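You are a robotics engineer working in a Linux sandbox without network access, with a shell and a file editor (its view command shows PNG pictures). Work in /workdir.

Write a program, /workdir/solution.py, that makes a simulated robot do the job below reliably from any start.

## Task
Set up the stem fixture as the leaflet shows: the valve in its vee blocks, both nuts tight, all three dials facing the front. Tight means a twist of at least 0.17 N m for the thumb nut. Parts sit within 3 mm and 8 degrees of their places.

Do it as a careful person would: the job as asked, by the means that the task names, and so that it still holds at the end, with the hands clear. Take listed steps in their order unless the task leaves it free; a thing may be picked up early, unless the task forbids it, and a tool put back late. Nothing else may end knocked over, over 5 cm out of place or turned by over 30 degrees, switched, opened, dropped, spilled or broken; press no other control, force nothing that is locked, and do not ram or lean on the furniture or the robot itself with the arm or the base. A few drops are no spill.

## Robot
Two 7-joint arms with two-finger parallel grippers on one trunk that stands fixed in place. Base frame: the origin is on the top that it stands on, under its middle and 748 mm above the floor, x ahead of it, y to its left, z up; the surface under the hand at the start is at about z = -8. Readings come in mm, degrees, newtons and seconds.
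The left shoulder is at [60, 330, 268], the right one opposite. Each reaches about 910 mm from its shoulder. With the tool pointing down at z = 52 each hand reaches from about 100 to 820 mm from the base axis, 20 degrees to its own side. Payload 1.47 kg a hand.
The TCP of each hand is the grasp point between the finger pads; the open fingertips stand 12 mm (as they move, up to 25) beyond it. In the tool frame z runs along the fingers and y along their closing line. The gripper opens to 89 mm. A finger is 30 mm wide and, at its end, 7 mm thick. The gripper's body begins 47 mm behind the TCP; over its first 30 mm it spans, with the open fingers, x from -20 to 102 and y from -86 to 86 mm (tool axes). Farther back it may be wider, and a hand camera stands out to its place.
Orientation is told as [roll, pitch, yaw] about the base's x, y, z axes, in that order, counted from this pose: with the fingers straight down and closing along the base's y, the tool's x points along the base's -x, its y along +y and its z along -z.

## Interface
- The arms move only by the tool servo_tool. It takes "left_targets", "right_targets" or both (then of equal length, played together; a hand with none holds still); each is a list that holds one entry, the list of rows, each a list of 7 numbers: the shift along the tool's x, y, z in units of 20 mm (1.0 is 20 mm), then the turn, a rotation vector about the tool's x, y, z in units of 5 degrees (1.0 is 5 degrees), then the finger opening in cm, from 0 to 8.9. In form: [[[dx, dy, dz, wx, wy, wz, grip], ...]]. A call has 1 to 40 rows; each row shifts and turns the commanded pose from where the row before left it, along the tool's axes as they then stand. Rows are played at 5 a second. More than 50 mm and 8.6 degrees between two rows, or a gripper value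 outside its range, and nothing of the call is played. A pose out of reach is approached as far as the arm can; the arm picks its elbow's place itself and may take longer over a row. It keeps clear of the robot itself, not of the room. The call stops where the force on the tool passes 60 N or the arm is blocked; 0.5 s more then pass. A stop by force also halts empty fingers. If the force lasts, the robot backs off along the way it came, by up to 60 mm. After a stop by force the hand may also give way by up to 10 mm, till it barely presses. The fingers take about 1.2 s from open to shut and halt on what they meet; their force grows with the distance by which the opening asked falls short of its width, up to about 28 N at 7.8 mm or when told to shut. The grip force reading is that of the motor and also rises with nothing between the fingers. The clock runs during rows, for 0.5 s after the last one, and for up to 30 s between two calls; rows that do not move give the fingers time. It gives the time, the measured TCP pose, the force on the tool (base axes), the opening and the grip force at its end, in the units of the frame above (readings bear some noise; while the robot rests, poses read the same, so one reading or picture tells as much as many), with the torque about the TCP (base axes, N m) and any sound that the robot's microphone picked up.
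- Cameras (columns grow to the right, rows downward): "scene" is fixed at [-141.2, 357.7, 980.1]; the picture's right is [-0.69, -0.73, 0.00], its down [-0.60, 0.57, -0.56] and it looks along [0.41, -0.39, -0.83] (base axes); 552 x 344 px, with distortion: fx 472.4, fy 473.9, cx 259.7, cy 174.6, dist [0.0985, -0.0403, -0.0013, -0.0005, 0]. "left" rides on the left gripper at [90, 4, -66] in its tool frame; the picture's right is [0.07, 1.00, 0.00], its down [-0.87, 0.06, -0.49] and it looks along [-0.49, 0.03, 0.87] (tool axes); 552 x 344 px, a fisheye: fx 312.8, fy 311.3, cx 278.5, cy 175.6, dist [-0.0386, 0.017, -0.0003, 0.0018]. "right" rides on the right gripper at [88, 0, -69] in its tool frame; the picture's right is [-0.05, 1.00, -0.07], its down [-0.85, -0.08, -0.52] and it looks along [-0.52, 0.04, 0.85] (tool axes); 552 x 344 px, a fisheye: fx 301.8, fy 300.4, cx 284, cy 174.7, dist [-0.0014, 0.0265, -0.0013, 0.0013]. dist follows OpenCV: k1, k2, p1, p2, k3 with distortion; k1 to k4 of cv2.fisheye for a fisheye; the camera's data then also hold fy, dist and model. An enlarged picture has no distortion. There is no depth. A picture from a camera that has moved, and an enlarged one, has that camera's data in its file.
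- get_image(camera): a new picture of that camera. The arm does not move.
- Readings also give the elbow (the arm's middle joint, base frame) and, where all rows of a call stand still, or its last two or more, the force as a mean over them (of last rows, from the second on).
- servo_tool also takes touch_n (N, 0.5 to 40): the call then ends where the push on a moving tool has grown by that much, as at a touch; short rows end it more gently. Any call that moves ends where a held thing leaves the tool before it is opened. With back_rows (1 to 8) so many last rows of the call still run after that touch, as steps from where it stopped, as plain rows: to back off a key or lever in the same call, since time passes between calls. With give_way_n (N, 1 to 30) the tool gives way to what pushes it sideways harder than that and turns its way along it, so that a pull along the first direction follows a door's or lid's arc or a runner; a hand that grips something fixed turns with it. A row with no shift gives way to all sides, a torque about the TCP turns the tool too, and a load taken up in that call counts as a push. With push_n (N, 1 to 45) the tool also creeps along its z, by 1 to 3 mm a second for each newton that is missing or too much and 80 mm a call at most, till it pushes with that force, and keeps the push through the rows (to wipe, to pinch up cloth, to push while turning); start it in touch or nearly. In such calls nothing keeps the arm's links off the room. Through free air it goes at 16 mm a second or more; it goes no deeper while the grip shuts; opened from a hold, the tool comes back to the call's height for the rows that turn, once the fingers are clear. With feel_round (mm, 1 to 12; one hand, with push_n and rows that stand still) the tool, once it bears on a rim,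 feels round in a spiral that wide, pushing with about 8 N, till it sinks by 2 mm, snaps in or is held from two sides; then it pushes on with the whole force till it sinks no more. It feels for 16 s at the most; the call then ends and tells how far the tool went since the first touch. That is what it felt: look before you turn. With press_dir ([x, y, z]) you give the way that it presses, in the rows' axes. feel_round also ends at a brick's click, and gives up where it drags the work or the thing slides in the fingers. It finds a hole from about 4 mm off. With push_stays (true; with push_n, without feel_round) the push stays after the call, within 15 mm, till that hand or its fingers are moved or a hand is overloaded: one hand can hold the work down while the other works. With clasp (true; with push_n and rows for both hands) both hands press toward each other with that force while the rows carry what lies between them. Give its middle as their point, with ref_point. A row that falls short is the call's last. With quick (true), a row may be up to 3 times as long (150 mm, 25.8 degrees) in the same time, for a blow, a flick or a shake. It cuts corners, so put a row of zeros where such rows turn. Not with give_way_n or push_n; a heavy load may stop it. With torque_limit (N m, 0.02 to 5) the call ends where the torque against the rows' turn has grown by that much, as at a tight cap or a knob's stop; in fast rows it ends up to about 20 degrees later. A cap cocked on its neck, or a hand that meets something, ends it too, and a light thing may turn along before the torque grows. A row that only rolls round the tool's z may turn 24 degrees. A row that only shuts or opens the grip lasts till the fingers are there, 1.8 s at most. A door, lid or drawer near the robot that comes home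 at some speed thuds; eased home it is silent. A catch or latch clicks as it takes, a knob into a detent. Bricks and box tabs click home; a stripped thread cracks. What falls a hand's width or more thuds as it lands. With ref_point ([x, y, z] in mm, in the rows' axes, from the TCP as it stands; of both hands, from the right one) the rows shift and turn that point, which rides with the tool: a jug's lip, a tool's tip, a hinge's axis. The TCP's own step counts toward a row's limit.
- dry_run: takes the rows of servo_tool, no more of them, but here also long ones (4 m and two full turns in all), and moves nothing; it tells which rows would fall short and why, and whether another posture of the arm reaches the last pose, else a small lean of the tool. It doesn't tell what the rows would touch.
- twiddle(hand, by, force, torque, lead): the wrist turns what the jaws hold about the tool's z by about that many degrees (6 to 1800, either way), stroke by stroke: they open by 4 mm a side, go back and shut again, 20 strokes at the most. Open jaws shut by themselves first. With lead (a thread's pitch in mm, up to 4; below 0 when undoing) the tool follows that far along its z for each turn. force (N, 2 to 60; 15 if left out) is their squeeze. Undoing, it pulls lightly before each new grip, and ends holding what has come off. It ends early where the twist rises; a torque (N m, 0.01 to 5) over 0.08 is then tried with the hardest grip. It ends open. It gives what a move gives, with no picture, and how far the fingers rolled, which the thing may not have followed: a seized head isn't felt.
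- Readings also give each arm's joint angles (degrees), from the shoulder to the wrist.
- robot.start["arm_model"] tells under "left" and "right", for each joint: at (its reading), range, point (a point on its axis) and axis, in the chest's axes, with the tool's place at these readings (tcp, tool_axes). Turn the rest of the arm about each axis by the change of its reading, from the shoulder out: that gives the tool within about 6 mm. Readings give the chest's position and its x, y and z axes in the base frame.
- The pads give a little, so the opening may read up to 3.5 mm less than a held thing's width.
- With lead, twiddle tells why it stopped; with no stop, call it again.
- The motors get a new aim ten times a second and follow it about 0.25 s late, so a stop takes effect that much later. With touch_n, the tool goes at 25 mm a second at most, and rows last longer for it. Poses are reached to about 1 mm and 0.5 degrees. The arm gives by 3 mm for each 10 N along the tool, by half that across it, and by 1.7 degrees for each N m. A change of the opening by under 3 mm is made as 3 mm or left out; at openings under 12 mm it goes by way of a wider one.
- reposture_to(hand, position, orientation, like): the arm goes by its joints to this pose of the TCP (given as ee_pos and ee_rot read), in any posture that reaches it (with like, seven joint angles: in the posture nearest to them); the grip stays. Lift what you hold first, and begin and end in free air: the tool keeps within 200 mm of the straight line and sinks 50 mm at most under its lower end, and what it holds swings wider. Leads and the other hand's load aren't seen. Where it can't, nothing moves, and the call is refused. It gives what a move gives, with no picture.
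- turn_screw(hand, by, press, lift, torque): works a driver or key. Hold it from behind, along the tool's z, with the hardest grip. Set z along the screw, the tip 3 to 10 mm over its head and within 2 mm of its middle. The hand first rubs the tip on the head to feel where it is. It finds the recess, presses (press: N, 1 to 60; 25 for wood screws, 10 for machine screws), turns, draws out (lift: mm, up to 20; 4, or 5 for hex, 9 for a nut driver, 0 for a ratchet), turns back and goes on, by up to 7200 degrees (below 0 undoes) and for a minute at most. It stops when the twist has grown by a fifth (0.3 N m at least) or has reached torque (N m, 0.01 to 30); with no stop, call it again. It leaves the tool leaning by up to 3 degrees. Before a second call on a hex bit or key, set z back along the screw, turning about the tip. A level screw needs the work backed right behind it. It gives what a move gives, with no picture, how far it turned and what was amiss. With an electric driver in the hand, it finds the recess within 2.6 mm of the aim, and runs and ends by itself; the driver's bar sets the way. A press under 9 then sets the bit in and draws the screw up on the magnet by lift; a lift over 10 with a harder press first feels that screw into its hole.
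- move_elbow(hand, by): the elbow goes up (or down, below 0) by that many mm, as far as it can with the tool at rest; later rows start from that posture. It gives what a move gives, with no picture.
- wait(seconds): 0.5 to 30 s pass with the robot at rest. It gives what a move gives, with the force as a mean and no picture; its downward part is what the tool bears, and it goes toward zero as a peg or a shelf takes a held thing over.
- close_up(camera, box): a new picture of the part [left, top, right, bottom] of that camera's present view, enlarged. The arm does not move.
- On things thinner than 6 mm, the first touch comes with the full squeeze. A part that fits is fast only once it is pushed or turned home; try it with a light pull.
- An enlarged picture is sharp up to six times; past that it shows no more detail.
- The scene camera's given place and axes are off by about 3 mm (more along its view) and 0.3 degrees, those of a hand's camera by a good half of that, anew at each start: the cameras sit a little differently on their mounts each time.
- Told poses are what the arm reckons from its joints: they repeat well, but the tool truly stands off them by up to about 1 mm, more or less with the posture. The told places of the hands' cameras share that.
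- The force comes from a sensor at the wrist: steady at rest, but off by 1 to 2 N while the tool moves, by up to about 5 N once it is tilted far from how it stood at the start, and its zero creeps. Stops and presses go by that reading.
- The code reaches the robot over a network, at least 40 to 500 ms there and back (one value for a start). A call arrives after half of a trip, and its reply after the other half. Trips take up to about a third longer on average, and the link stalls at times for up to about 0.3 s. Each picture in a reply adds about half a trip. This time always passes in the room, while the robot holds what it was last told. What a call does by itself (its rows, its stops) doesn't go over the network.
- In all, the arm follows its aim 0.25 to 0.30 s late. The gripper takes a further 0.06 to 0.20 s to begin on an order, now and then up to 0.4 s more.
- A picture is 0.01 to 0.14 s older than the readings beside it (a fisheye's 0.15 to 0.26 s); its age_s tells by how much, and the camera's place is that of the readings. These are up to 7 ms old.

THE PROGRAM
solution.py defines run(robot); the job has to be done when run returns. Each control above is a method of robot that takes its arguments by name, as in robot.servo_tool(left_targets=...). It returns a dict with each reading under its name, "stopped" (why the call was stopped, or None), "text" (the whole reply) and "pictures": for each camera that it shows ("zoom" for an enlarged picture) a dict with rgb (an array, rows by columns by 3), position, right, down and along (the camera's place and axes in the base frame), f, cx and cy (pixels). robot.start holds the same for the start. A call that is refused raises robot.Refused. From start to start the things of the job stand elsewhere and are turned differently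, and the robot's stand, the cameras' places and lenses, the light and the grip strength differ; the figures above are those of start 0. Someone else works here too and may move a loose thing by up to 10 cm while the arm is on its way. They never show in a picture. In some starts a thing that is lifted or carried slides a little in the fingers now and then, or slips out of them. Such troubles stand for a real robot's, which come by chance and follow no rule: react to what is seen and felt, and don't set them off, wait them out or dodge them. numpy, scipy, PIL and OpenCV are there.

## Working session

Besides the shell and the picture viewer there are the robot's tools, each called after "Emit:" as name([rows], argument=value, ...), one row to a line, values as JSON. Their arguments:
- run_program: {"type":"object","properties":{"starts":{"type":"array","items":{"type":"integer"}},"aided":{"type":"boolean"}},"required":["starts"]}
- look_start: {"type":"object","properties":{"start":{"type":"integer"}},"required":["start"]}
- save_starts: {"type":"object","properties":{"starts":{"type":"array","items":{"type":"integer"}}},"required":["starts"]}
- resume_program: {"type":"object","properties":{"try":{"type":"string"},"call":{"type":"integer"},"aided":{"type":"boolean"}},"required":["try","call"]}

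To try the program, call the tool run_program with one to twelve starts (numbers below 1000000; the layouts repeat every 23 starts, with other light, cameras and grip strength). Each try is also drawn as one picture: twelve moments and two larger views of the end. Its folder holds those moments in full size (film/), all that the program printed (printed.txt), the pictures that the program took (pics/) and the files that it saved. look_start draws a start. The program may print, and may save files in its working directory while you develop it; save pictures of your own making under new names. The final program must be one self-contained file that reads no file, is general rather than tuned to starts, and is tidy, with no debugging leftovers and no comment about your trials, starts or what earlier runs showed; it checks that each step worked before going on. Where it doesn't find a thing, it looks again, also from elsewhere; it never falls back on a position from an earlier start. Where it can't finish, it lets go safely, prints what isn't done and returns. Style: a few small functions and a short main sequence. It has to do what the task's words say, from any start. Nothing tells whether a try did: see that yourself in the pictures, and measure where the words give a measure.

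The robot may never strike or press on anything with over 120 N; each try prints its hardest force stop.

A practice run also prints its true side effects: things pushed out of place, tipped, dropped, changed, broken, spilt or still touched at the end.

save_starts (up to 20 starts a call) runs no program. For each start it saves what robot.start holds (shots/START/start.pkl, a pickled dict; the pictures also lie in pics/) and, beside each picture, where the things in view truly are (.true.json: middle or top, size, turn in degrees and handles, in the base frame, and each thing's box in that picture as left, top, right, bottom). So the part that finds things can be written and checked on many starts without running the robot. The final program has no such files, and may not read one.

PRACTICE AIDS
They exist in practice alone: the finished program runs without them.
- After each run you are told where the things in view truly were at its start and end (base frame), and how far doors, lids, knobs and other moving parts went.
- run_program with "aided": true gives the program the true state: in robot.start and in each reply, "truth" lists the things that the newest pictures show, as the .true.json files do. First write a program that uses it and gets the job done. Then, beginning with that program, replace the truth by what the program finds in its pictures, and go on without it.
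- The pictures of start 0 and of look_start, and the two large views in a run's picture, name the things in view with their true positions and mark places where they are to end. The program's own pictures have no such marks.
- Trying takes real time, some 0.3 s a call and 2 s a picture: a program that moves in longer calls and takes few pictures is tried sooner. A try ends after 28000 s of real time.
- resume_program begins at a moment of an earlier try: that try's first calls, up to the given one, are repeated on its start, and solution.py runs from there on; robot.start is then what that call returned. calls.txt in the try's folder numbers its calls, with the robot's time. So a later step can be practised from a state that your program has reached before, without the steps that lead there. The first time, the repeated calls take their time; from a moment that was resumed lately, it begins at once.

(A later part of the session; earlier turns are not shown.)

```bash
cd /workdir && cat src/i_carry.py src/j_job.py
```

```text
# ---------------------------------------------------------------- taking and carrying

def above(pose, relief, skin, clearance, least):
    """The pose raised by at least `least`, and so far that the skin clears everything."""
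    return shift(0, 0, max(least, clearance - relief.headroom(np.array([pose]), skin)[1, 0])) @ pose


def withdrawn(pose, height):
    """A tool pose raised in such a way that open fingers slide off what is between them."""
    way = Z - pose[:3, 1] * pose[2, 1]
    return shift(*way / way[2] * height) @ pose


def among(bench, view, subject):
    """The view with everything near its subject as what may hide that."""
    view.screens = [thing for thing in bench.things if thing is not subject and thing.name != 'wall'
                    and norm(thing.middle - subject.middle) < thing.shape.radius + subject.shape.radius + 50]
    return view


def portrait(bench, hand, part):
    return among(bench, bench.picture(hand, part.middle, part.shape.radius + 25), part)


def confirm(bench, part, views):
    """Brings a part's pose up to date, also if it lies another way up, or forgets the part if it is gone."""
    score, pose = track(part.shape, part.pose, views, freedom(part.name, part.pose), 10, part.name == 'valve')
    found = [(score + .06, score, pose)]
    for view, handy in product(views[-2:], (True, False)) if part.name in SMALL and score < SURE else ():
        _, guess = find_small(part.name, part.shape, level_at(bench, part.middle), view.without(view.screens, 1), handy)
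        if guess is not None:
            score, pose = refine(part.shape, guess, views, freedom(part.name, guess))
            found.append((score, score, pose))
    _, score, pose = best_of(found)
    if score < .35:
        bench.forget(part)
        bench.false_finds.append(part)
        raise Mishap(f'the {part.name} is not where it was')
    part.pose = pose


def examine(bench, part):
    """Close looks from two sides at a part that does not stand on a face; gives the pictures."""
    if freedom(part.name, part.pose) != FREE:
        return []
    across = .35 * unit(np.cross(Z, part.pose[:3, 2] + .2 * part.pose[:3, 0]))
    views = [portrait(bench, bench.aim(part.middle, 220, unit(Z + side)), part) for side in (across, -across)]
    confirm(bench, part, views)
    return views


def hover_over(bench, plan):
    hand, relief = plan.hand, bench.relief()
    bench.make_room(hand)
    if not bench.travel(hand, above(plan.pick, relief, hand.skin(plan.width, WIDE_OPEN), 20, 50), relief):
        raise Mishap(f'the {plan.part.name} is out of reach')


def last_look(bench, plan, views):
    """Corrects a plan by where the part now lies."""
    part, before = plan.part, plan.part.pose
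    confirm(bench, part, [*views, portrait(bench, plan.hand, part)])
    part.pose = min(part.pose @ symmetries(part.name), key=lambda pose: norm(pose - before))
    if distance(before, part.pose) > 8 or norm(rotation_vector(inv(before) @ part.pose)) > 20:
        raise Mishap(f'the {part.name} has moved')
    if part.name in ROUND:
        part.pose = moved_to(swing(before[:3, 2], part.pose[:3, 2]) @ before, part.pose[:3, 3])
    plan.pick = part.pose @ inv(before) @ plan.pick


def holds(plan):
    return -3.5 < plan.hand.width - plan.width < 2.8


def grasp(plan):
    """Lowers the fingers round a part and shuts them."""
    hand, pick = plan.hand, plan.pick
    hand.grip(plan.width + PLAY)
    hand.follow([withdrawn(pick, hand.pose[2, 3] - pick[2, 3] - 5)])
    if hand.move(pick, 4, touch_n=4) or distance(hand.pose, pick) < 1.5:
        hand.grip(0)
        if holds(plan):
            return
    hand.snags.append(pick)
    let_go(plan)
    raise Mishap(f'the fingers did not get hold of the {plan.part.name}')


def let_go(plan):
    plan.hand.grip(plan.width + PLAY)
    plan.hand.move(withdrawn(plan.hand.aim, 55), 12)
    plan.hand.grip(WIDE_OPEN)


def in_hand(bench, plan, view, held):
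    """How the part now sits in the fingers, as its pose in the tool's frame.

    One picture tells depth poorly, so little of a shift along the line of sight is believed.
    """
    hand, part, found = plan.hand, plan.part, []
    part.pose = before = hand.pose @ held
    among(bench, view, part)
    for pitch, x, z in product((0, -14, 14), (0, -4, 4), (0, 5)):
        if best_of(found)[0] < GOOD:
            slid = shift(x, 0, z + 12) @ turn(pitch * Y) @ shift(0, 0, -12)
            score, pose = refine(part.shape, hand.pose @ slid @ held, [view], (3, .6, 3, 1, 6, 1), hand.pose, True)
            change = .02 * min(distance(pose, before), 6) + .005 * min(angle(pose[:3, 2], before[:3, 2]), 16)
            found.append((score - change, score, pose))
    _, score, pose = best_of(found)
    if score < .25:
        raise Mishap(f'the {part.name} sits askew in the fingers')
    pinch = apply(hand.pose, 12 * Z)
    sight, moved = pinch - view.eye, apply(pose @ inv(before), pinch) - pinch
    level_sight = sight * [1, 1, .4]
    part.pose = shift(*-.8 * sight * (moved @ level_sight) / (sight @ level_sight)) @ pose
    return inv(hand.pose) @ part.pose


def drift_of(bench, base, view):
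    """The small move that takes a fixed thing from where it is thought to be to where the view shows it."""
    step = adjust(base.shape, lambda x, _: base.pose @ nudge(x), (1, 1, .3, .01, .01, .4), [among(bench, view, base)],
                  (7, 5, 3, 2))
    return base.pose @ nudge(step) @ inv(base.pose)


def lower(hand, place):
    """Lowers what the hand holds till it bears."""
    hand.move(moved_to(place, np.r_[place[:2, 3], hand.aim[2, 3]]), 8)
    hand.move(shift(0, 0, -4) @ place, 2.5, touch_n=3.5)


def work_home(plan, held, place):
    """Eases a part that has caught down to its place, by twisting and feeling round; tells whether it got there."""
    hand, name = plan.hand, plan.part.name
    twists = np.array([1, 2, 3, 2, 1, 0, -1, -2, -3, -2, -1, 0] * 2) * (2.5 if name == 'dial' else 6)
    for twisting in (False,) if name in ('vee block', 'valve', 'bridge') else (True, True, False, True):
        if holds(plan) and hand.pose[2, 3] > place[2, 3] + 1.5:
            axis, down = shift(*(hand.aim @ held)[:3, 3]), (-hand.pose[2, :3]).tolist()
            if twisting:
                hand.play([axis @ turn(twist * Z) @ inv(axis) @ hand.aim for twist in twists], push_n=8, press_dir=down)
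            else:
                hand.play([hand.aim] * 3, push_n=10, feel_round=3, press_dir=down)
    return hand.pose[2, 3] < place[2, 3] + 3


def deliver(bench, plan, goal, held, base):
    """Carries a held part over its goal, looks at both, and lowers it."""
    hand, part, relief = plan.hand, plan.part, bench.relief(plan.part)
    load = apply(held, part.shape.skin)
    hover = above(goal @ inv(held), relief, np.vstack([load, hand.skin(plan.width, plan.width)]), 16, 20)
    hand.follow(between(hand.aim, shift(0, 0, 20) @ hand.aim, 8))
    if not bench.travel(hand, hover, relief, [load]):
        raise Mishap('the place is out of reach')
    for _ in range(3):
        middle = apply(hand.pose @ held, part.shape.middle)
        view = bench.picture(hand, (2 * middle + goal[:3, 3]) / 3, max(70, part.shape.radius + 20))
        if not holds(plan):
            raise Mishap(f'the {part.name} has slipped out')
        held = in_hand(bench, plan, view, held)
        place = (drift_of(bench, base, view) if base else SAME) @ goal @ inv(held)
        lower(hand, place)
        if not base or work_home(plan, held, place) or not holds(plan):
            return
        hand.rise(hover[2, 3] - hand.pose[2, 3], 10)
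    raise Mishap(f'the {part.name} does not go home')


def carry(bench, plan, views, base=None):
    """Takes a part to the plan's goal and lets it go there; else puts it back or notes its loss."""
    hand, part, goal = plan.hand, plan.part, plan.goal
    hover_over(bench, plan)
    last_look(bench, plan, views)
    grasp(plan)
    held = inv(hand.pose) @ part.pose
    try:
        deliver(bench, plan, goal, held, base)
    except Mishap:
        hand.grip(0)
        if hand.width > 2 or norm((hand.pose @ held - goal)[:2, 3]) > 15:
            put_back(bench, plan, held)
            bench.forget(part)
            raise
    let_go(plan)
    part.pose = goal


def put_back(bench, plan, held):
    """Sets a part that is still held down where it was taken or, failing that, on what is under it."""
    hand = plan.hand
    if hand.width > 2:
        hand.snags.append(plan.place)
        with suppress(Mishap):
            bench.travel(hand, shift(0, 0, 40) @ plan.pick, bench.relief(plan.part), [apply(held, plan.part.shape.skin)])
    if hand.width > 2:
        hand.rise(plan.pick[2, 3] - hand.pose[2, 3] - 2, 3, touch_n=3)
        let_go(plan)
    plan.part.pose = hand.pose @ held


# ---------------------------------------------------------------- the job

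# The leaflet's steps: a part, and where its middle belongs along the plate and over the table.
STEPS = ([('vee block', x, PLATE_TOP + 15.8) for x in VEE_PINS] + [('end stop', x, PLATE_TOP + 18.65) for x in STOP_PINS]
         + [('valve', np.mean(STOP_PINS), PLATE_TOP + 27.4)] + [('pillar', x, PLATE_TOP + 24.85) for x in STUDS]
         + [('bridge', 0, BRIDGE_TOP - 5.7)] + [('nut', x, BRIDGE_TOP + 7.15) for x in STUDS]
         + [('bush', x, BRIDGE_TOP - 1.7) for x in GAUGE_HOLES] + [('dial', x, BRIDGE_TOP + 30.6) for x in GAUGE_HOLES])
THREAD, PITCH, TIGHTENING = 7.2, 1.15, .25  # a nut's way along the thread, its way in one turn, its twist in N m
ATTEMPTS = 10


def seat_of(bench, name, x, z):
    return bench.plate.pose @ shift(x * bench.scale, 0, z * bench.scale) @ turn(-90 * Y * (name == 'valve'))


def lay_aside(bench, part):
    """Lays a part, or else a neighbour that hems it in, on a clear spot."""
    for other in sorted(bench.loose(), key=lambda thing: norm(thing.middle - part.middle))[:3]:
        if norm(other.middle - part.middle) < other.shape.radius + 70:
            views = examine(bench, other)
            plan = rehearsed(bench, plan_aside, other)
            if plan.hand:
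                carry(bench, plan, views)
                return confirm(bench, other, [portrait(bench, plan.hand, other)])
    bench.forget(part)
    raise Mishap(f'the {part.name} cannot be gripped')


def lies_on_plate(bench, part):
    corners = apply(inv(bench.plate.pose) @ part.pose, part.shape.corners)
    return (abs(corners[:, :2]) < bench.plate.shape.corners.max(0)[:2] - 3).all(1).any()


def will_be_hemmed_in(bench, part):
    """Whether the finished fixture would keep the fingers from a part."""
    later = copy(bench)
    later.things = [thing for thing in bench.things if thing.fixed]
    later.things += [Thing(step[0], shape_of(step[0], bench.scale), seat_of(bench, *step)) for step in STEPS]
    return norm(part.middle - bench.plate.middle) < 230 and not plan_aside(later, part).hand


def check_seat(bench, hand, part):
    """Makes sure, if need be from more sides, that a part sits at its place, and sees which way a dial faces."""
    views, goal, dial = [], part.pose, part.name == 'dial'
    for side in (0, -.8, .8):
        if side:
            hand = bench.aim(part.middle, 230, unit(Z + side * bench.plate.pose[:3, 1]))
        views.append(portrait(bench, hand, part))
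        score, pose = best_of(refine(part.shape, start, views, (1, 1, 3, 3, 3, 8), known=True)
                              for start in goal @ spins(12 if dial else 1))
        part.fixed = score > .35 and distance(pose, goal) < 2.5 + dial and angle(pose[:3, 2], goal[:3, 2]) < 6
        if part.fixed and (side or not dial):
            part.pose = goal @ turn(bearing((inv(goal) @ pose)[:, 0]) * Z * dial)
            return
    score, part.pose = best_of(refine(part.shape, shift(0, 0, height) @ goal, views, FREE, known=True)
                               for height in range(0, 60, 4))
    if score < .35:
        bench.forget(part)
    raise Mishap(f'the {part.name} does not sit at its place')


def take_again(bench, part, goal):
    """Grips a part on the fixture squarely from above, so that it can be turned about its own axis."""
    plan = rehearsed(bench, plan_move, part, np.array([goal]), 0, True)
    if not plan.hand:
        raise Mishap(f'the {part.name} cannot be gripped')
    hover_over(bench, plan)
    grasp(plan)
    return plan


def screw_down(bench, nut, seat):
    """Turns a nut till it has withstood the tightening twist twice; tells whether it has, down on the bridge."""
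    plan, stalls = take_again(bench, nut, nut.pose), 0
    hand = plan.hand
    for _ in range(8):
        lead = PITCH if hand.pose[2, 3] - plan.pick[2, 3] > seat[2, 3] - nut.pose[2, 3] + 1 else .05
        hand.read(hand.robot.twiddle(hand=hand.side, by=1080, lead=lead, torque=TIGHTENING))
        stalls = stalls + 1 if 'rose to the torque' in hand.reply['text'] else 0
        if stalls == 2:
            break
    let_go(plan)
    nut.pose = seat
    check_seat(bench, hand, nut)
    return stalls == 2


def face_front(bench, dial, seat):
    """Turns a dial in its bush toward the front, if need be; tells whether it faces that way."""
    if angle(dial.pose[:3, 0], seat[:3, 0]) > 3:
        plan = take_again(bench, dial, seat)
        plan.hand.move(plan.place)
        let_go(plan)
        dial.pose = seat
        check_seat(bench, plan.hand, dial)
    return angle(dial.pose[:3, 0], seat[:3, 0]) < 4


def better_laid_aside(bench, part, goals, costs):
    """Whether a part gets to a goal more easily if it is set down and taken anew on the way."""
    direct = plan_move(bench, part, goals, costs).cost
    aside = plan_aside(bench, part) if direct > 5 else Plan()
    return aside.hand and aside.cost + plan_move(bench, Thing(part.name, part.shape, aside.goal), goals, costs).cost < direct - 1


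def bring(bench, name, seat):
    """One move toward having a part of that name at its seat; gives the part once it is there."""
    find_again(bench, name)
    strays = [part for part in bench.loose()
              if lies_on_plate(bench, part) or (name == 'bridge' and will_be_hemmed_in(bench, part))]
    if strays and [part.name for part in strays] != [name]:
        return lay_aside(bench, max(strays, key=lambda part: part.middle[2]))
    if not bench.loose(name):
        raise Mishap(f'no {name} is to be found')
    goals = seat @ (spins(24) if name == 'dial' else symmetries(name))
    costs = (name == 'dial') * 2 * np.sqrt(angle(goals[:, :3, 0], seat[:3, 0]) / 180)
    part = min(strays or bench.loose(name), key=lambda p: plan_move(bench, p, goals, costs).cost)
    if better_laid_aside(bench, part, goals, costs):
        return lay_aside(bench, part)
    views = examine(bench, part)
    plan = rehearsed(bench, plan_move, part, goals, costs)
    if not plan.hand:
        return lay_aside(bench, part)
    carry(bench, plan, views, bench.named('bridge')[0] if name in ('bush', 'dial') else bench.plate)
    check_seat(bench, plan.hand, part)
    return part


def persist(step, *arguments):
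    """Repeats a step till it gives a result, also after mishaps."""
    trouble = 'it does not come right'
    for _ in range(ATTEMPTS):
        try:
            if result := step(*arguments):
                return result
        except Mishap as mishap:
            trouble = str(mishap)
    raise Mishap(trouble)


def fit(bench, name, x, z):
    """Does one of the leaflet's steps."""
    seat = seat_of(bench, name, x, z)
    part = persist(bring, bench, name, seat @ shift(0, 0, THREAD * (name == 'nut')))
    if name in ('nut', 'dial'):
        persist(screw_down if name == 'nut' else face_front, bench, part, seat)


def survey(bench):
    views = find_plate(bench)
    find_leaflet(bench, views)
    measure_plate(bench)
    find_tray(bench, views)
    search(bench, COUNTS, bench.plate.middle)
    touch_plate(bench)


def run(robot):
    bench, to_do = Bench(robot), list(STEPS)
    try:
        survey(bench)
        while to_do:
            fit(bench, *to_do[0])
            to_do.pop(0)
    except Mishap as mishap:
        print(f'Not done: {", ".join(name for name, _, _ in to_do)} ({mishap}).')
    for hand in bench.hands:
        with suppress(Mishap):
            bench.park(hand)
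```

```bash
cd /workdir && cat src/c_vision.py src/d_find.py
```

```text
# ---------------------------------------------------------------- pictures

FAINT_EDGE = .02


class View:
    """A picture without distortion, its camera's pose, and the things that may hide others in it.

    The picture's fourth channel is 0 where nothing can be seen, 2 where all is accounted for, and else 1.
    """

    def __init__(self, image, pose, focal, centre, screens=(), side=None):
        self.image, self.pose, self.focal, self.centre = image, pose, focal, np.array(centre)
        self.screens, self.side = list(screens), side
        self.eye = pose[:3, 3]

    def project(self, points):
        local = (points - self.eye) @ self.pose[:3, :3]
        return self.centre + self.focal * local[..., :2] / np.maximum(local[..., 2:], 1)

    def ray(self, pixel):
        return unit(self.pose[:3, :3] @ np.r_[(pixel - self.centre) / self.focal, 1])

    def at_height(self, pixel, height):
        ray = self.ray(pixel)
        return self.eye + ray * (height - self.eye[2]) / min(ray[2], -.05)

    def shows(self, points, border=3):
        pixels = self.project(points)
        shown = ((pixels > border) & (pixels < np.array(self.image.shape[1::-1]) - 1 - border)).all(1)
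        shown &= sample(self.image, pixels)[:, 3] > .99
        for screen in self.screens:
            shown &= ~hidden(screen, points, self.eye)
        return shown

    def crop(self, point, radius, size, level=False):
        """The picture of a ball, size pixels across, if the camera were aimed at it or (level) straight down."""
        pose = moved_to(swing(self.pose[:3, 2], -Z if level else point - self.eye) @ self.pose, self.eye)
        local = apply(inv(pose), point)
        focal, centre = size / 2 * local[2] / radius, (size - 1) / 2 - size / 2 * local[:2] / radius
        old, new = (np.array([[f, 0, c[0]], [0, f, c[1]], [0, 0, 1]])
                    for f, c in ((self.focal, self.centre), (focal, centre)))
        warp = new @ pose[:3, :3].T @ self.pose[:3, :3] @ inv(old)
        smooth = cv2.GaussianBlur(self.image, (0, 0), max(.3, .45 * self.focal / focal))
        return View(cv2.warpPerspective(smooth, warp, (size, size)), pose, focal, centre, self.screens, self.side)

    def without(self, things, margin):
        """This view with the things, or just the edges of those that others can lie on, marked as accounted for."""
        flat = [t for t in things if t.name in (*SUPPORTS, 'foot')]
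        solids = [apply(t.pose, solid) for t in things if t not in flat and t.name != 'wall' for solid in t.shape.solids]
        known, image = covered(self, solids, self.image.shape[:2], margin), self.image.copy()
        for thing in flat:
            _, pixels, normals, lengths = drawing(thing.shape, thing.pose, self)
            along, per_mm = normals[:, ::-1] * [.5, -.5] * lengths[:, None], self.focal / norm(thing.middle - self.eye)
            strokes = list(np.int32(np.stack([pixels - along, pixels + along], 1)))
            cv2.polylines(known, strokes, False, 1, int(2 * margin * per_mm) + 1)
        image[..., 3] *= 1 + known
        return View(image, self.pose, self.focal, self.centre, self.screens, self.side)

    def halved(self):
        return View(cv2.pyrDown(self.image), self.pose, self.focal / 2, self.centre / 2, self.screens, self.side)

    @cached_property
    def slopes(self):
        """Edge strength as a vector at twice the angle of the edge's normal."""
        logs = cv2.GaussianBlur(np.log(self.image[..., :3] + .15), (0, 0), .6)
        dx, dy = (cv2.Scharr(logs, -1, *d) / 32 for d in ((1, 0), (0, 1)))
        field = np.dstack([(dx * dx - dy * dy).mean(2), 2 * (dx * dy).mean(2)])
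        field *= cv2.dilate(abs(self.image[..., 3] - 1), np.ones((5, 5)))[..., None] < .02
        return field / np.sqrt(norm(field, axis=2, keepdims=True) + 1e-12)


def sample(image, pixels):
    flat = np.float32(pixels).reshape(len(pixels), -1, 2) if len(pixels) else np.zeros((1, 1, 2), np.float32)
    values = cv2.remap(image, flat, None, cv2.INTER_LINEAR)
    return values[:len(pixels)].reshape(pixels.shape[:-1] + image.shape[2:])


def covered(view, solids, size, margin):
    """The pixels that convex solids cover, widened by a margin in mm."""
    mask = np.zeros(size, np.uint8)
    for corners in solids:
        outline = cv2.convexHull(np.clip(view.project(corners), -3e4, 3e4).astype(np.int32))
        cv2.fillConvexPoly(mask, outline, 1)
        cv2.polylines(mask, [outline], True, 1, int(2 * margin * view.focal / norm(corners.mean(0) - view.eye)) + 1)
    return mask


def drawing(shape, pose, view):
    """Where a shape's edges fall in a view: (own points, pixels, unit normals, lengths in pixels)."""
    points, tangents = shape.outline(apply(inv(pose), view.eye))
    shown = view.shows(apply(pose, points))
    points, tangents = points[shown], tangents[shown]
    pixels = view.project(apply(pose, points))
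    along = view.project(apply(pose, points + tangents)) - pixels
    return points, pixels, unit(along)[:, ::-1] * [1, -1], norm(along, axis=1)


def doubled(normals):
    return np.c_[normals[:, 0] ** 2 - normals[:, 1] ** 2, 2 * normals.prod(1)]


def nearest_edges(view, pixels, normals, reach):
    """For each drawn point: the offset along its normal to a like edge in the picture, and its clearness."""
    steps = np.arange(-reach - 1, reach + 2.)
    slopes = sample(view.slopes, pixels[:, None] + steps[:, None] * normals[:, None])
    strength = np.maximum(np.einsum('nkd,nd->nk', slopes, doubled(normals)), 0)
    before, here, after = strength[:, :-2], strength[:, 1:-1], strength[:, 2:]
    clear = here ** 2 / (here ** 2 + FAINT_EDGE ** 2) * (here / (norm(slopes[:, 1:-1], axis=2) + 1e-9)) ** 3
    clear *= (here >= before) & (here >= after)
    offsets = steps[1:-1] + np.clip((after - before) / (4 * here - 2 * before - 2 * after + 1e-9), -.5, .5)
    best = np.arange(len(pixels)), (clear * here ** .25 * np.exp(-(offsets / reach) ** 2)).argmax(1)
    return offsets[best], clear[best]


def adjust(shape, pose_in, spreads, views, reaches):
    """Finds the numbers x (about 0, with these spreads) that lay the edges of pose_in(x, view) on the views."""
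    x, spreads = np.zeros(len(spreads)), np.array(spreads, float)
    for reach in reaches:
        rows, gaps, weights = [], [], []
        for view in views:
            points, pixels, normals, lengths = drawing(shape, pose_in(x * spreads, view), view)
            offsets, clear = nearest_edges(view, pixels, normals, reach)
            varied = [view.project(apply(pose_in((x + d) * spreads, view), points)) for d in .01 * np.eye(len(x))]
            rows.append(((varied - pixels) * normals).sum(2).T / .01)
            gaps.append(offsets)
            weights.append(clear * np.minimum(lengths, 4) / (2 * reach ** 2))
        rows, gaps, weights, step = np.vstack(rows), np.hstack(gaps), np.hstack(weights), 0 * x
        for softness in (1, .5, .3, .3):
            weighted = rows.T * weights / (1 + ((gaps - rows @ step) / (softness * reach)) ** 2) ** 2
            step = np.linalg.solve(weighted @ rows + np.eye(len(x)), weighted @ gaps - x)
        x = x + step
    return x * spreads


# ---------------------------------------------------------------- finding things in a picture

# Each tone: the least and the most by which it is redder, bluer and lighter than the table (as logarithms),
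# and the change of hue over which the likeness fades.
TONES = {
    'table': ((-.04, -.04, -1), (.04, .04, .3), .08), 'paper': ((.1, .04, -.2), (.35, .25, .9), .08),
    'iron': ((.07, .08, -1.1), (.3, .3, -.1), .1), 'steel': ((.06, .04, -.9), (.35, .28, 1.2), .18),
    'dark': ((-.08, -.08, -3), (.3, .28, -.7), .2), 'blue': ((-1.2, .38, -1.6), (-.08, 1.1, .6), .2),
    'red': ((.85, -.4, -1.4), (2.2, .7, .4), .25), 'green': ((-1.5, -.9, -1), (-.3, 0, .5), .2),
    'face': ((.08, -.06, .2), (.35, .25, 1), .1), 'case': ((.03, 0, -3), (.3, .28, -.25), .2),
    'brass': ((.12, -1.8, -1.4), (.7, -.42, .7), .25), 'wood': ((.3, -.45, -.8), (.85, -.12, .4), .13),
}
ON_LEVEL, LYING, FREE = (8, 8, .3, .01, .01, 8), (8, 8, 4, .01, .01, 8), (8, 8, 8, 10, 10, 10)


def ramp(value, zero, one):
    return np.clip((value - zero) / (one - zero), 0, 1)


def tone_likeness(colours, tones=TONES):
    """How well colours, given as multiples of the table's colour, suit each of the tones."""
    traits = np.log(colours[..., :3] + .04) @ np.float32([[1, 0, 1 / 3], [-1, -1, 1 / 3], [0, 1, 1 / 3]])
    gaps = [norm((traits - np.clip(traits, low, high)) / [fade, fade, .4], axis=-1)
            for low, high, fade in map(TONES.get, tones)]
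    return np.float32(1 - np.stack(gaps, -1).clip(0, 1)) * colours[..., 3:].clip(0, 1)


def surface_tones(shape, pose, view):
    """Pixels on the surface that a view sees of a shape, their tones' numbers and their weights.

    Bright metal that mirrors the table counts for little.
    """
    eye = apply(inv(pose), view.eye)
    points, normals, solids = np.split(shape.patches, [3, 6], 1)
    solids, sight = solids[:, 0].astype(int), unit(eye - points)
    facing = (sight * normals).sum(1)
    mirrors_table = (2 * facing[:, None] * normals - sight) @ pose[2, :3] < 0
    weights = facing * np.where(mirrors_table & np.isin(shape.tones, ('steel', 'brass'))[solids], .15, 1)
    seen = np.flatnonzero(facing > .2)
    seen = seen[~shape.hides(points[seen], eye) & view.shows(apply(pose, points[seen]))]
    tones = np.array([list(TONES).index(tone) for tone in shape.tones])[solids[seen]]
    return view.project(apply(pose, points[seen])), tones, weights[seen] / (weights[seen].sum() + 1)


def match(shape, pose, views, known=False):
    """From 0 to 1: how well the views agree with a shape at this pose; colour counts less for a known thing."""
    agreeing, expected, shown = 0, 15, max(view.shows(apply(pose, shape.patches[::3, :3])).mean() for view in views)
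    for view in views:
        spots, tones, weights = surface_tones(shape, pose, view)
        likeness = tone_likeness(sample(view.image, spots))[np.arange(len(tones)), tones] @ weights
        _, pixels, normals, lengths = drawing(shape, pose, view)
        offsets, clear = nearest_edges(view, pixels, normals, 2)
        agreeing += (clear * np.exp(-(offsets / 1.5) ** 2)) @ lengths * min(1, .15 + .5 * known + 1.2 * likeness)
        expected += lengths.sum()
    return agreeing / expected * ramp(shown, .1, .55)


def framed(views, shape, pose, size=180):
    """The views cut down to a shape, no finer than they are sharp."""
    middle, radius = apply(pose, shape.middle), 1.2 * shape.radius + 4
    return [v.crop(middle, radius, int(min(size, 2.6 * radius * v.focal / norm(middle - v.eye)))) for v in views]


def slide(shape, poses, view, slack):
    """Slides each pose across a view by up to slack; gives (score, pose) at its best place, the best first."""
    cell = max(.7, shape.radius / 30)
    steps = int(slack / cell) + 1
    size = 2 * (int(1.5 * shape.radius / cell) + steps + 3)
    view = view.crop(apply(poses[0], shape.middle), size * cell / 2, size, level=True)
    view.screens = []
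    strength = norm(view.slopes, axis=2, keepdims=True)
    directions = np.exp(2j * np.pi * np.arange(12) / 12)
    alike = np.maximum(unit(view.slopes) @ np.float32([directions.real, directions.imag]), 0)
    edges = cv2.dilate(alike ** 2 * strength ** 2 / (strength ** 2 + 4 * FAINT_EDGE ** 2), np.ones((3, 3)))
    maps = np.ascontiguousarray(np.dstack([cv2.blur(edges, (3, 3)), tone_likeness(view.image)]).transpose(2, 1, 0))
    windows = sliding_window_view(maps, (2 * steps + 1,) * 2, axis=(1, 2))
    found = []
    for pose in poses:
        _, pixels, normals, lengths = drawing(shape, pose, view)
        spots, tones, weights = surface_tones(shape, pose, view)
        layers = np.r_[np.round(bearing(normals) / 15).astype(int) % 12, tones + 12]
        u, v = np.clip(np.round(np.vstack([pixels, spots])).astype(int) - steps, 0, windows.shape[1] - 1).T
        scores = np.tensordot(np.float32(np.r_[lengths / (lengths.sum() + 20), .6 * weights]), windows[layers, u, v], 1)
        middle = apply(pose, shape.middle)
        pixel = view.project(middle) + np.unravel_index(scores.argmax(), scores.shape) - steps
        found.append((scores.max() / 1.6, shift(*(view.at_height(pixel, middle[2]) - middle)) @ pose))
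    return sorted(found, key=lambda pair: -pair[0])


def refine(shape, pose, views, spreads, axes=SAME, known=False):
    """Fits a pose to the views, within spreads along and about the given axes; gives (match, pose)."""
    for size, reaches in ((90, (4, 3, 2)), (200 if shape.radius < 40 else 330, (4, 3, 2, 2))):
        pivot, cuts = moved_to(axes, apply(pose, shape.middle)), framed(views, shape, pose, size)
        local = inv(pivot) @ pose
        pose = pivot @ nudge(adjust(shape, lambda x, _: pivot @ nudge(x) @ local, spreads, cuts, reaches)) @ local
    return match(shape, pose, cuts, known), pose


def track(shape, pose, views, spreads, slack, known=False):
    """Finds a thing again that may be off its pose by about slack; gives (match, pose)."""
    heights = (0, -5, 5) if spreads == FREE and len(views) > 1 else (0,)
    starts = [pose] + [start for _, start in slide(shape, [shift(0, 0, z) @ pose for z in heights], views[-1], slack)]
    return best_of(refine(shape, start, views, spreads, known=known) for start in starts)


def laid(shape, orientation, point):
    """The pose of a shape that has this orientation and rests on a level face at a point."""
    corners, middle = apply(orientation, shape.corners), apply(orientation, shape.middle)
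    return shift(*(point - [middle[0], middle[1], corners[:, 2].min()])) @ orientation


def peaks(image, spacing, least):
    """Pixels of an image's local maxima, the highest first."""
    v, u = np.nonzero((image >= cv2.dilate(image, np.ones((spacing, spacing)))) & (image > least))
    return np.c_[u, v][np.argsort(-image[v, u])].astype(float)


def tone_spots(shape, view, floor):
    """The spots of the table over which the tone of a shape's first solid gathers."""
    spread = np.sqrt(shape.hulls[0].area) / 8 * view.focal / (view.eye[2] - floor)
    near, far = (cv2.GaussianBlur(tone_likeness(view.image, shape.tones[:1]), (0, 0), k * spread) for k in (1, 3))
    return [view.at_height(pixel, floor + 10) - 10 * Z for pixel in peaks(near - far, int(5 * spread) + 3, .17)[:4]]


def busy_spots(view, floor):
    """The points, well inside a view, about which edges that no shadow explains run in many directions."""
    per_mm, image = view.focal / (view.eye[2] - floor), view.image.copy()
    image[..., :3] = cv2.GaussianBlur(image[..., :3], (0, 0), 1)
    slopes = View(image, view.pose, view.focal, view.centre).slopes
    foreign = cv2.dilate(1 - tone_likeness(image, ['table', 'wood', 'iron']).max(2), np.ones((5, 5)))
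    weight = (ramp(norm(slopes, axis=2), .012, .04) * ramp(foreign, .1, .5))[..., None]
    field = cv2.GaussianBlur(np.dstack([unit(slopes) * weight, weight]), (0, 0), 6 * per_mm)
    pixels = peaks(field[..., 2] - norm(field[..., :2], axis=2), int(20 * per_mm), .05)
    points = [view.at_height(pixel, floor + 18) for pixel in pixels]
    return [point for point in points if view.shows(point + ring(12, 0)).mean() > .7 and in_open(view, [point])[0]]


def in_open(view, points):
    """Whether points lie well away from a view's border and from the fingers."""
    seen = np.pad(np.uint8(view.image[1:-1, 1:-1, 3] > 0), 1)
    room = sample(cv2.distanceTransform(seen, cv2.DIST_L2, 3), view.project(np.array(points)))
    return room * norm(points - view.eye, axis=1) / view.focal > 35


def find_large(shape, points, views, turns=spins(60), slack=70, spreads=LYING):
    """The best (match, pose) of a large thing that lies near one of the points."""
    found = []
    for point, view in product(points, views):
        if view.shows(np.array([point]))[0]:
            found += slide(shape, [laid(shape, orientation, point) for orientation in turns], view, slack)[:3]
    found.sort(key=lambda pair: -pair[0])
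    return best_of(refine(shape, pose, views, spreads) for _, pose in found[:6])


def find_small(name, shape, point, view, handy):
    """The best (match, pose) of a small part that lies near a point."""
    near = view.crop(point + 10 * Z, 28, 40).image
    if name != 'dial' and tone_likeness(near, shape.tones[:1]).mean() < .025:
        return 0, None
    poses = [laid(shape, orientation, point) for orientation in resting_turns(name, handy)]
    found = slide(shape, [moved_to(pose, np.r_[point[:2], pose[2, 3]]) for pose in poses], view,
                  max(22, .9 * shape.radius))
    return best_of(refine(shape, pose, [view], freedom(name, pose)) for score, pose in found[:4] if score > .25)


def freedom(name, pose):
    """How far a part's pose may be from a guess: a part that stands on a face can only shift and spin."""
    return ON_LEVEL if abs(pose[2, 2]) > .9999 and name != 'dial' else FREE


def paper_edge(frames, views):
    """The (strength, length, pose) of the line along which the table most clearly gives way to paper.

    It is looked for along the x and ahead on the y of each frame.
    """
    xs, ys, found = np.arange(-420., 421, 5), np.arange(130., 331, 4), []
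    maps = [np.dstack([tone_likeness(view.image, ['paper', 'table']), view.image[..., 3]]) for view in views]
    for frame in frames:
        points = apply(frame, box(xs, ys, [0])).reshape(len(xs), -1, 3)
        paper, table, seen = np.moveaxis([sample(m, view.project(points)) for m, view in zip(maps, views)], 3, 0)
        votes = (paper[..., 3:] * table[..., 1:-2] * table[..., :-3]).sum(0) / seen[..., 3:].sum(0).clip(1)
        total = np.cumsum(votes - .25, 0)
        gain = total - np.minimum.accumulate(total)
        right, row = np.unravel_index(gain.argmax(), gain.shape)
        ends = xs[[total[:right + 1, row].argmin(), right]] + 2.5
        found.append((gain.max(), np.ptp(ends), frame @ shift(ends.mean(), ys[row + 2], 0)))
    return best_of(found)


def best_of(found):
    return max(found, key=lambda entry: entry[0], default=(0, None))
```

```bash
cd /workdir && cat dev/debug.py dev/x_trace.py dev/util.py dev/fk.py dev/ed.py ms.sh lg.sh build.py; ls
```

```text
# ================= DEBUG HARNESS (not part of the final program)
import pickle as _pk, time as _time, traceback as _tb, os as _os, resource as _rs
np.set_printoptions(precision=1, suppress=True, linewidth=220)
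_LOG = open('log.txt', 'w'); _VIEWS = open('views.pkl', 'wb'); _S = dict(n=0, call=0, t=0, truth={}, bench=None, last=None)
def log(*a): print(f"[{_S['call']} t{_S['t']:.0f} c{_time.process_time():.0f}]", *a, file=_LOG, flush=True)
def P(T):
    if T is None: return None
    return '(%.1f %.1f %.1f|x%.0f z%.0f/%.0f)' % (*T[:3, 3], bearing(T[:3, 0]), angle(T[:3, 2], Z), bearing(T[:3, 2]))
class _Spy:
    def __init__(s, r): s._r = r; s.start = r.start; s.Refused = r.Refused
    def __getattr__(s, k):
        f = getattr(s._r, k)
        def g(**kw):
            _S['call'] += 1
            if _S['t'] - s.start['t'] > _LIM['time'] or _os.path.exists('/workdir/STOP'): raise _Cut('time')
            try: r = f(**kw)
            except s.Refused as e:
                log('  REFUSED', k, e); raise
            _S['t'] = r.get('t', _S['t']); _S['last'] = r
            if k in ('servo_tool', 'twiddle', 'reposture_to', 'move_elbow'):
                side = kw.get('hand') or ('left' if 'left_targets' in kw else 'right')
                o = {a: np.round(b, 2).tolist() for a, b in kw.items() if 'targets' not in a and a != 'hand'}
                n = len(kw[side + '_targets'][0]) if k == 'servo_tool' else k
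                extra = [l for l in r['text'].split('\n') if l.strip() and not l.startswith(('t:', 'left_', 'right_', 'chest', 'truth', 'left joints', 'right joints'))]
                log('  .', side[0], n, o or '', np.array(r[side + '_ee_pos']), np.round(r[side + '_ee_rot']).astype(int), 'F', np.array(r[side + '_wrist_force']),
                    'w', r[side + '_grip_width'], 'J', np.round(r[side + '_joint angles']).astype(int), ' '.join(extra)[:420])
            if k == 'dry_run' and 'every row is in reach' not in r['text']: log('  dry', r['text'][:330].replace('\n', ' '))
            return r
        return g
_pic = Hand.picture
def _picture(self, point, radius):
    v = _pic(self, point, radius); b = _S['bench']; v.n = _S['n']
    _pk.dump(dict(n=v.n, call=_S['call'], side=self.side, pose=v.pose, focal=v.focal, centre=v.centre, colour=self.table_colour, mask=cv2.imencode('.png', np.uint8(v.image[..., 3]))[1],
                  tool=self.pose, width=self.width, mount=self.mount, mount_error=self.mount_error, point=point, radius=radius, truth=_S['last'].get('truth'), floor=b.floor, scale=b.scale,
                  caller='/'.join(f.name for f in _tb.extract_stack()[-5:-1]), things=[(t.name, t.pose, t.fixed) for t in b.things]), _VIEWS); _VIEWS.flush()
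    log('  pic', v.n, self.side, np.array(point), round(radius), 'f', round(v.focal)); _S['n'] += 1
    return v
Hand.picture = _picture
_init = Bench.__init__
def _binit(self, robot): _S['bench'] = self; _init(self, robot)
Bench.__init__ = _binit
_minit = Mishap.__init__
_LIM = dict(mishaps=9, time=3000)
class _Cut(Exception): pass
def _mi(self, *a):
    log('MISHAP', *a); _minit(self, *a); _LIM['mishaps'] -= 1
    if _LIM['mishaps'] < 0: raise _Cut('too many mishaps')
Mishap.__init__ = _mi
def _show(x):
    if isinstance(x, np.ndarray): return P(x) if x.shape == (4, 4) else str(x) if x.size < 9 else f'<{x.shape}>'
    if isinstance(x, Thing): return x.name + P(x.pose)
    if isinstance(x, Hand): return x.side
    if isinstance(x, View): return f"v{getattr(x, 'n', '')}"
    if isinstance(x, (Bench, Shape, Relief)): return ''
    if isinstance(x, (list, tuple)): return '[' + ' '.join(_show(y) for y in x[:6]) + ']'
    if isinstance(x, (float, np.floating)): return '%.2f' % x
    if hasattr(x, '__dataclass_fields__'): return _show(list(vars(x).values()))
    return str(x)[:60]
def trace(*names):
    def wrap(f):
        def g(*a, **k):
            t = _time.process_time(); r = f(*a, **k)
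            log(f.__name__, _show(a), '->', _show(r), 'cpu %.1f' % (_time.process_time() - t)); return r
        return g
    for n in names:
        if n in globals(): globals()[n] = wrap(globals()[n])
#EXTRA
_fit, _survey = fit, survey
def fit(bench, name, x, z):
    k = [s[:2] for s in _STEPS].index((name, x))
    _pk.dump(dict(k=k, start=_S['start'], floor=bench.floor, scale=bench.scale, things=[(t.name, t.pose, t.fixed, t.shape.radius / shape_of(t.name, 1.).radius) for t in bench.things[3:]],
                  hands=[{a: getattr(h, a) for a in ('mount', 'mount_error', 'table_colour', 'parked', 'snags', 'opening')} for h in bench.hands]), open(f"ck{_S['call']}.pkl", 'wb'))
    log('STEP', k, name, x); _fit(bench, name, x, z)
_STEPS = list(STEPS)
def survey(bench):
    ck = _S.get('ck')
    if not ck: return _survey(bench)
    bench.floor, bench.scale = ck['floor'], ck['scale']
    bench.things += [Thing(n, shape_of(n, round(s, 3)), T, f) for n, T, f, s in ck['things']]
    for h, d in zip(bench.hands, ck['hands']): vars(h).update(d)
_run = run
def run(robot):
    t = _time.time(); robot = _Spy(robot)
    if robot.start['t'] > 5:
        ck = _S['ck'] = _pk.load(open(open('/workdir/resume.txt').read().strip(), 'rb')); del STEPS[:ck['k']]
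        robot.start = {**robot.start, **ck['start']}
    _S['start'] = {k: robot.start[k] for k in ('arm_model', 'chest position')}
    _S['start']['pictures'] = {k: dict(v, rgb=np.zeros((344, 552, 0))) for k, v in robot.start['pictures'].items()}
    try: _run(robot)
    except _Cut as e: print('CUT', e)
    except Exception:
        log(_tb.format_exc()); print(_tb.format_exc()[-700:])
trace('plan_move','confirm','track','in_hand','work_home','touch_plate','measure_plate','note_small','paper_edge','free_spot','check_seat')
_fs=find_small
def find_small(name, shape, point, view, handy):
    r=_fs(name, shape, point, view, handy)
    if r[0]>.3: log('    small',name,handy,_show(r))
    return r
_df=drift_of
def drift_of(bench, base, view):
    r=_df(bench, base, view); log('drift',(r@base.pose-base.pose)[:3,3],'%.2f'%rotation_vector(r)[2]); return r
_rf=refine
def refine(*a,**k):
    r=_rf(*a,**k); c=[f.name for f in _tb.extract_stack()[-4:-1]]
    if 'in_hand' in c or 'check_seat' in c: log('    refine','in_hand' if 'in_hand' in c else 'seat','%.2f'%r[0],'shift',(r[1]-a[1])[:3,3],'turn',rotation_vector(r[1]@inv(a[1])))
    return r
_pl=Hand.play
def _play(self, poses, **o):
    r=_pl(self, poses, **o)
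    if r and not o and len(poses)>1: log('    err',(self.pose-poses[-1])[:3,3])
    return r
Hand.play=_play
import glob,pickle,sys,numpy as np
np.set_printoptions(precision=2,suppress=True,linewidth=200)
sys.path.insert(0,'/workdir')
from mont import mont
for _f in sorted(glob.glob('/workdir/src/*.py')): exec(compile(open(_f).read(),_f,'exec'))
def raw_view(s,e=None):
    T=np.eye(4);T[:3]=np.c_[s['right'],s['down'],s['along'],s['position']]
    T[:3,:3]=Rotation.from_matrix(T[:3,:3]).as_matrix()
    if e is not None: T=T@nudge(e)
    return View(np.dstack([s['rgb']/140,np.ones(s['rgb'].shape[:2])]).astype(np.float32),T,s['f'],(s['cx'],s['cy']),side=s.get('cam'))
def overlay(view,items=(),k=1,gain=(140,140,140),text=None):
    im=np.clip(view.image[...,:3]*gain,0,255).astype(np.uint8); im=cv2.resize(im,None,fx=k,fy=k,interpolation=cv2.INTER_CUBIC)
    for sh,T in items:
        _,px,n,l=drawing(sh,T,view); t=n[:,::-1]*[1,-1]*l[:,None]*.22
        for a,b in zip(px-t,px+t): cv2.line(im,tuple(np.int32(((a+.5)*k-.5)*16)),tuple(np.int32(((b+.5)*k-.5)*16)),(255,0,255),1,cv2.LINE_AA,4)
    if text: cv2.putText(im,text,(3,12),0,.42,(255,255,0),1,cv2.LINE_AA)
    return im
import os,time
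def rundir(r,st): return f'/workdir/runs/{int(r):03d}_start{st}'
def metas(d):
    out=[];f=open(d+'/views.pkl','rb')
    while True:
        try: out.append(pickle.load(f))
        except EOFError: break
    fs=sorted(glob.glob(d+'/pics/*_zoom.png'),key=lambda s:int(os.path.basename(s).split('_')[0]))
    if len(fs)==len(out)+1: fs=fs[1:]
    for m,fn in zip(out,fs): m['file']=fn
    return out
BODY=robot_body([(60,330,268),(60,-330,268)])
def load(m):
    rgb=cv2.imread(m['file'])[...,::-1]; mask=cv2.imdecode(m['mask'],0)
    v=View(np.dstack([rgb/m['colour'],mask]).astype(np.float32),m['pose'],m['focal'],m['centre'],[BODY],m['side']); v.n=m['n']; v.m=m
    return v
def P(T):
    if T is None: return None
    return '(%.1f %.1f %.1f|x%.0f z%.0f/%.0f)' % (*T[:3, 3], bearing(T[:3, 0]), angle(T[:3, 2], Z), bearing(T[:3, 2]))
NAMES={'vee block':'vee block','end stop':'end stop','spacer pillar':'pillar','gauge bridge':'bridge','setting valve':'valve','gauge bush':'bush','dial gauge':'dial','thumb nut':'nut'}
def truth_of(ms):
    out={}
    for m in ms:
        for t in m['truth'] or []: out[(t['name'],tuple(t['centre']))]=dict(t,name=NAMES[t['name']])
    return list(out.values())
def things_of(m):
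    return [BODY]+[Thing(n,shape_of(n,1.06 if n=='leaflet' else 1. if n in ('wall','foot') else m['scale']),T,f) for n,T,f in m['things'] if n!='robot']
def compare(things,tr,lim=3):
    o=[];used=set()
    for t in tr:
        c=np.array(t['centre']);cand=[x for x in things if x.name==t['name']]
        ctr=lambda x: x.middle
        x=min(cand,key=lambda x:norm(ctr(x)-c),default=None)
        if x is None or norm(ctr(x)-c)>25: o.append(f"MISS {t['name']}{c}t{t['tilt']:.0f}"); continue
        used.add(x); d=ctr(x)-c; dt=angle(x.pose[:3,2],Z)-t['tilt']
        if norm(d)>lim or (abs(dt)>6 and x.name!='valve'): o.append(f"{x.name}{c} d{d.round(1)} t{t['tilt']:.0f}{dt:+.0f}")
    return o+[f"EXTRA {x.name}{P(x.pose)}" for x in things if x.name in COUNTS and x not in used]
class FakeRobot:
    Refused=KeyError
    def __init__(s): s.start=pickle.load(open('/workdir/shots/0/start.pkl','rb'))
def bench_of(m):
    b=Bench(FakeRobot()); b.things=things_of(m); b.floor,b.scale=m['floor'],m['scale']; return b
def at_call(ms,c): return [m for m in ms if m['call']<=c][-1]
_s0=pickle.load(open('/workdir/shots/0/start.pkl','rb'))
def fk(side,J):
    a=_s0['arm_model'][side]; T=shift(*_s0['chest position']); pts=[]
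    for k in range(7):
        p=np.array(a['point'][k]); pts.append(apply(T,p)); T=T@shift(*p)@turn(np.array(a['axis'][k])*(J[k]-a['at'][k]))@shift(*-p)
    return np.array(pts+[apply(T,a['tcp'])])
def scene_view(st):
    s=pickle.load(open(f'/workdir/shots/{st}/start.pkl','rb'))['pictures']['scene']
    K=np.array([[s['f'],0,s['cx']],[0,s['fy'],s['cy']],[0,0,1]]); return raw_view(dict(s,rgb=cv2.undistort(s['rgb'],K,np.array(s['dist']))))
import sys
def rep(f,a,b,n=1):
    p='/workdir/'+f; s=open(p).read()
    assert s.count(a)>=1,(f,a[:60],'missing'); assert n==0 or s.count(a)==n,(f,a[:60],s.count(a))
    open(p,'w').write(s.replace(a,b))
def repdef(f,name,new):
    """replace a top-level def or method by name"""
    import re
    p='/workdir/'+f; L=open(p).read().split('\n')
    i=[k for k,l in enumerate(L) if re.match(r'\s*(def|class) '+name+r'\b',l)]; assert len(i)==1,(f,name,i); i=i[0]
    ind=len(L[i])-len(L[i].lstrip()); j=i+1
    while j<len(L) and (not L[j].strip() or len(L[j])-len(L[j].lstrip())>ind): j+=1
    if new:
        while not L[j-1].strip(): j-=1
    open(p,'w').write('\n'.join(L[:i]+(new.strip('\n').split('\n') if new else [])+L[j:]))
#!/bin/bash
# ms.sh run starts... : steps and mishaps
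r=$1; shift
for s in "$@"; do echo -n "$s: "; grep -E "STEP|MISHAP|heard|Error" runs/$(printf %03d $r)_start$s/log.txt | grep -v "does not come right" | sed -E 's/^\[([0-9]+) t[0-9]+ c[0-9]+\] STEP ([0-9]+).*/S\2@\1/; s/^\[([0-9]+) t[0-9]+ c[0-9]+\] MISHAP (the )?(.{0,48}).*/[\1 \3]/; s/^\[([0-9]+) t.*heard: ([a-z, ]{0,20}).*/<\1 \2>/' | tr '\n' ' '; echo; done
#!/bin/bash
# lg.sh run start from to [width]  : log lines between call numbers
awk -v a=$3 -v b=$4 '{n=substr($1,2)+0; if(n>=a&&n<=b) print}' runs/$(printf %03d $1)_start$2/log.txt | sed -E 's/(left|right) joints allow[^]]*\]//; s/the force on the tool changed by as much as was asked[^.]*\.?/TOUCH/; s/ +/ /g; s/\[ /[/g; s/ cpu 0\.[0-9]//; s/stopped in row ([0-9]+) \((left|right) hand\):/@\1/; s/ t[0-9]+ c[0-9]+\]/]/' | if [ -z "$J" ]; then sed -E 's/ J \[[^]]*\]//'; else cat; fi | cut -c1-${5:-260}
import glob,sys
src=''.join(open(f).read() for f in sorted(glob.glob('/workdir/src/*.py'))).rstrip()+'\n'
if len(sys.argv)>1:
    src+=open('/workdir/dev/debug.py').read().replace('#EXTRA',''.join(open(f).read() for f in sys.argv[1:] if f!='-'))
open('/workdir/solution.py','w').write(src); compile(src,'solution.py','exec'); print(src.count('\n'),'lines')
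build.py
dev
dv.py
ev.py
fm.py
fv.py
ih.py
ih2.py
lg.sh
mont.py
ms.sh
pics
ps.py
resume.txt
rt.py
runs
shots
solution.py
src
start0
sv.py
sw.py
t1.py
t2.py
t3.out
t3.py
t4.py
t5.py
t6.py
t7.py
t8.py
t9.py
tab.py
tv.py
wv.py
```

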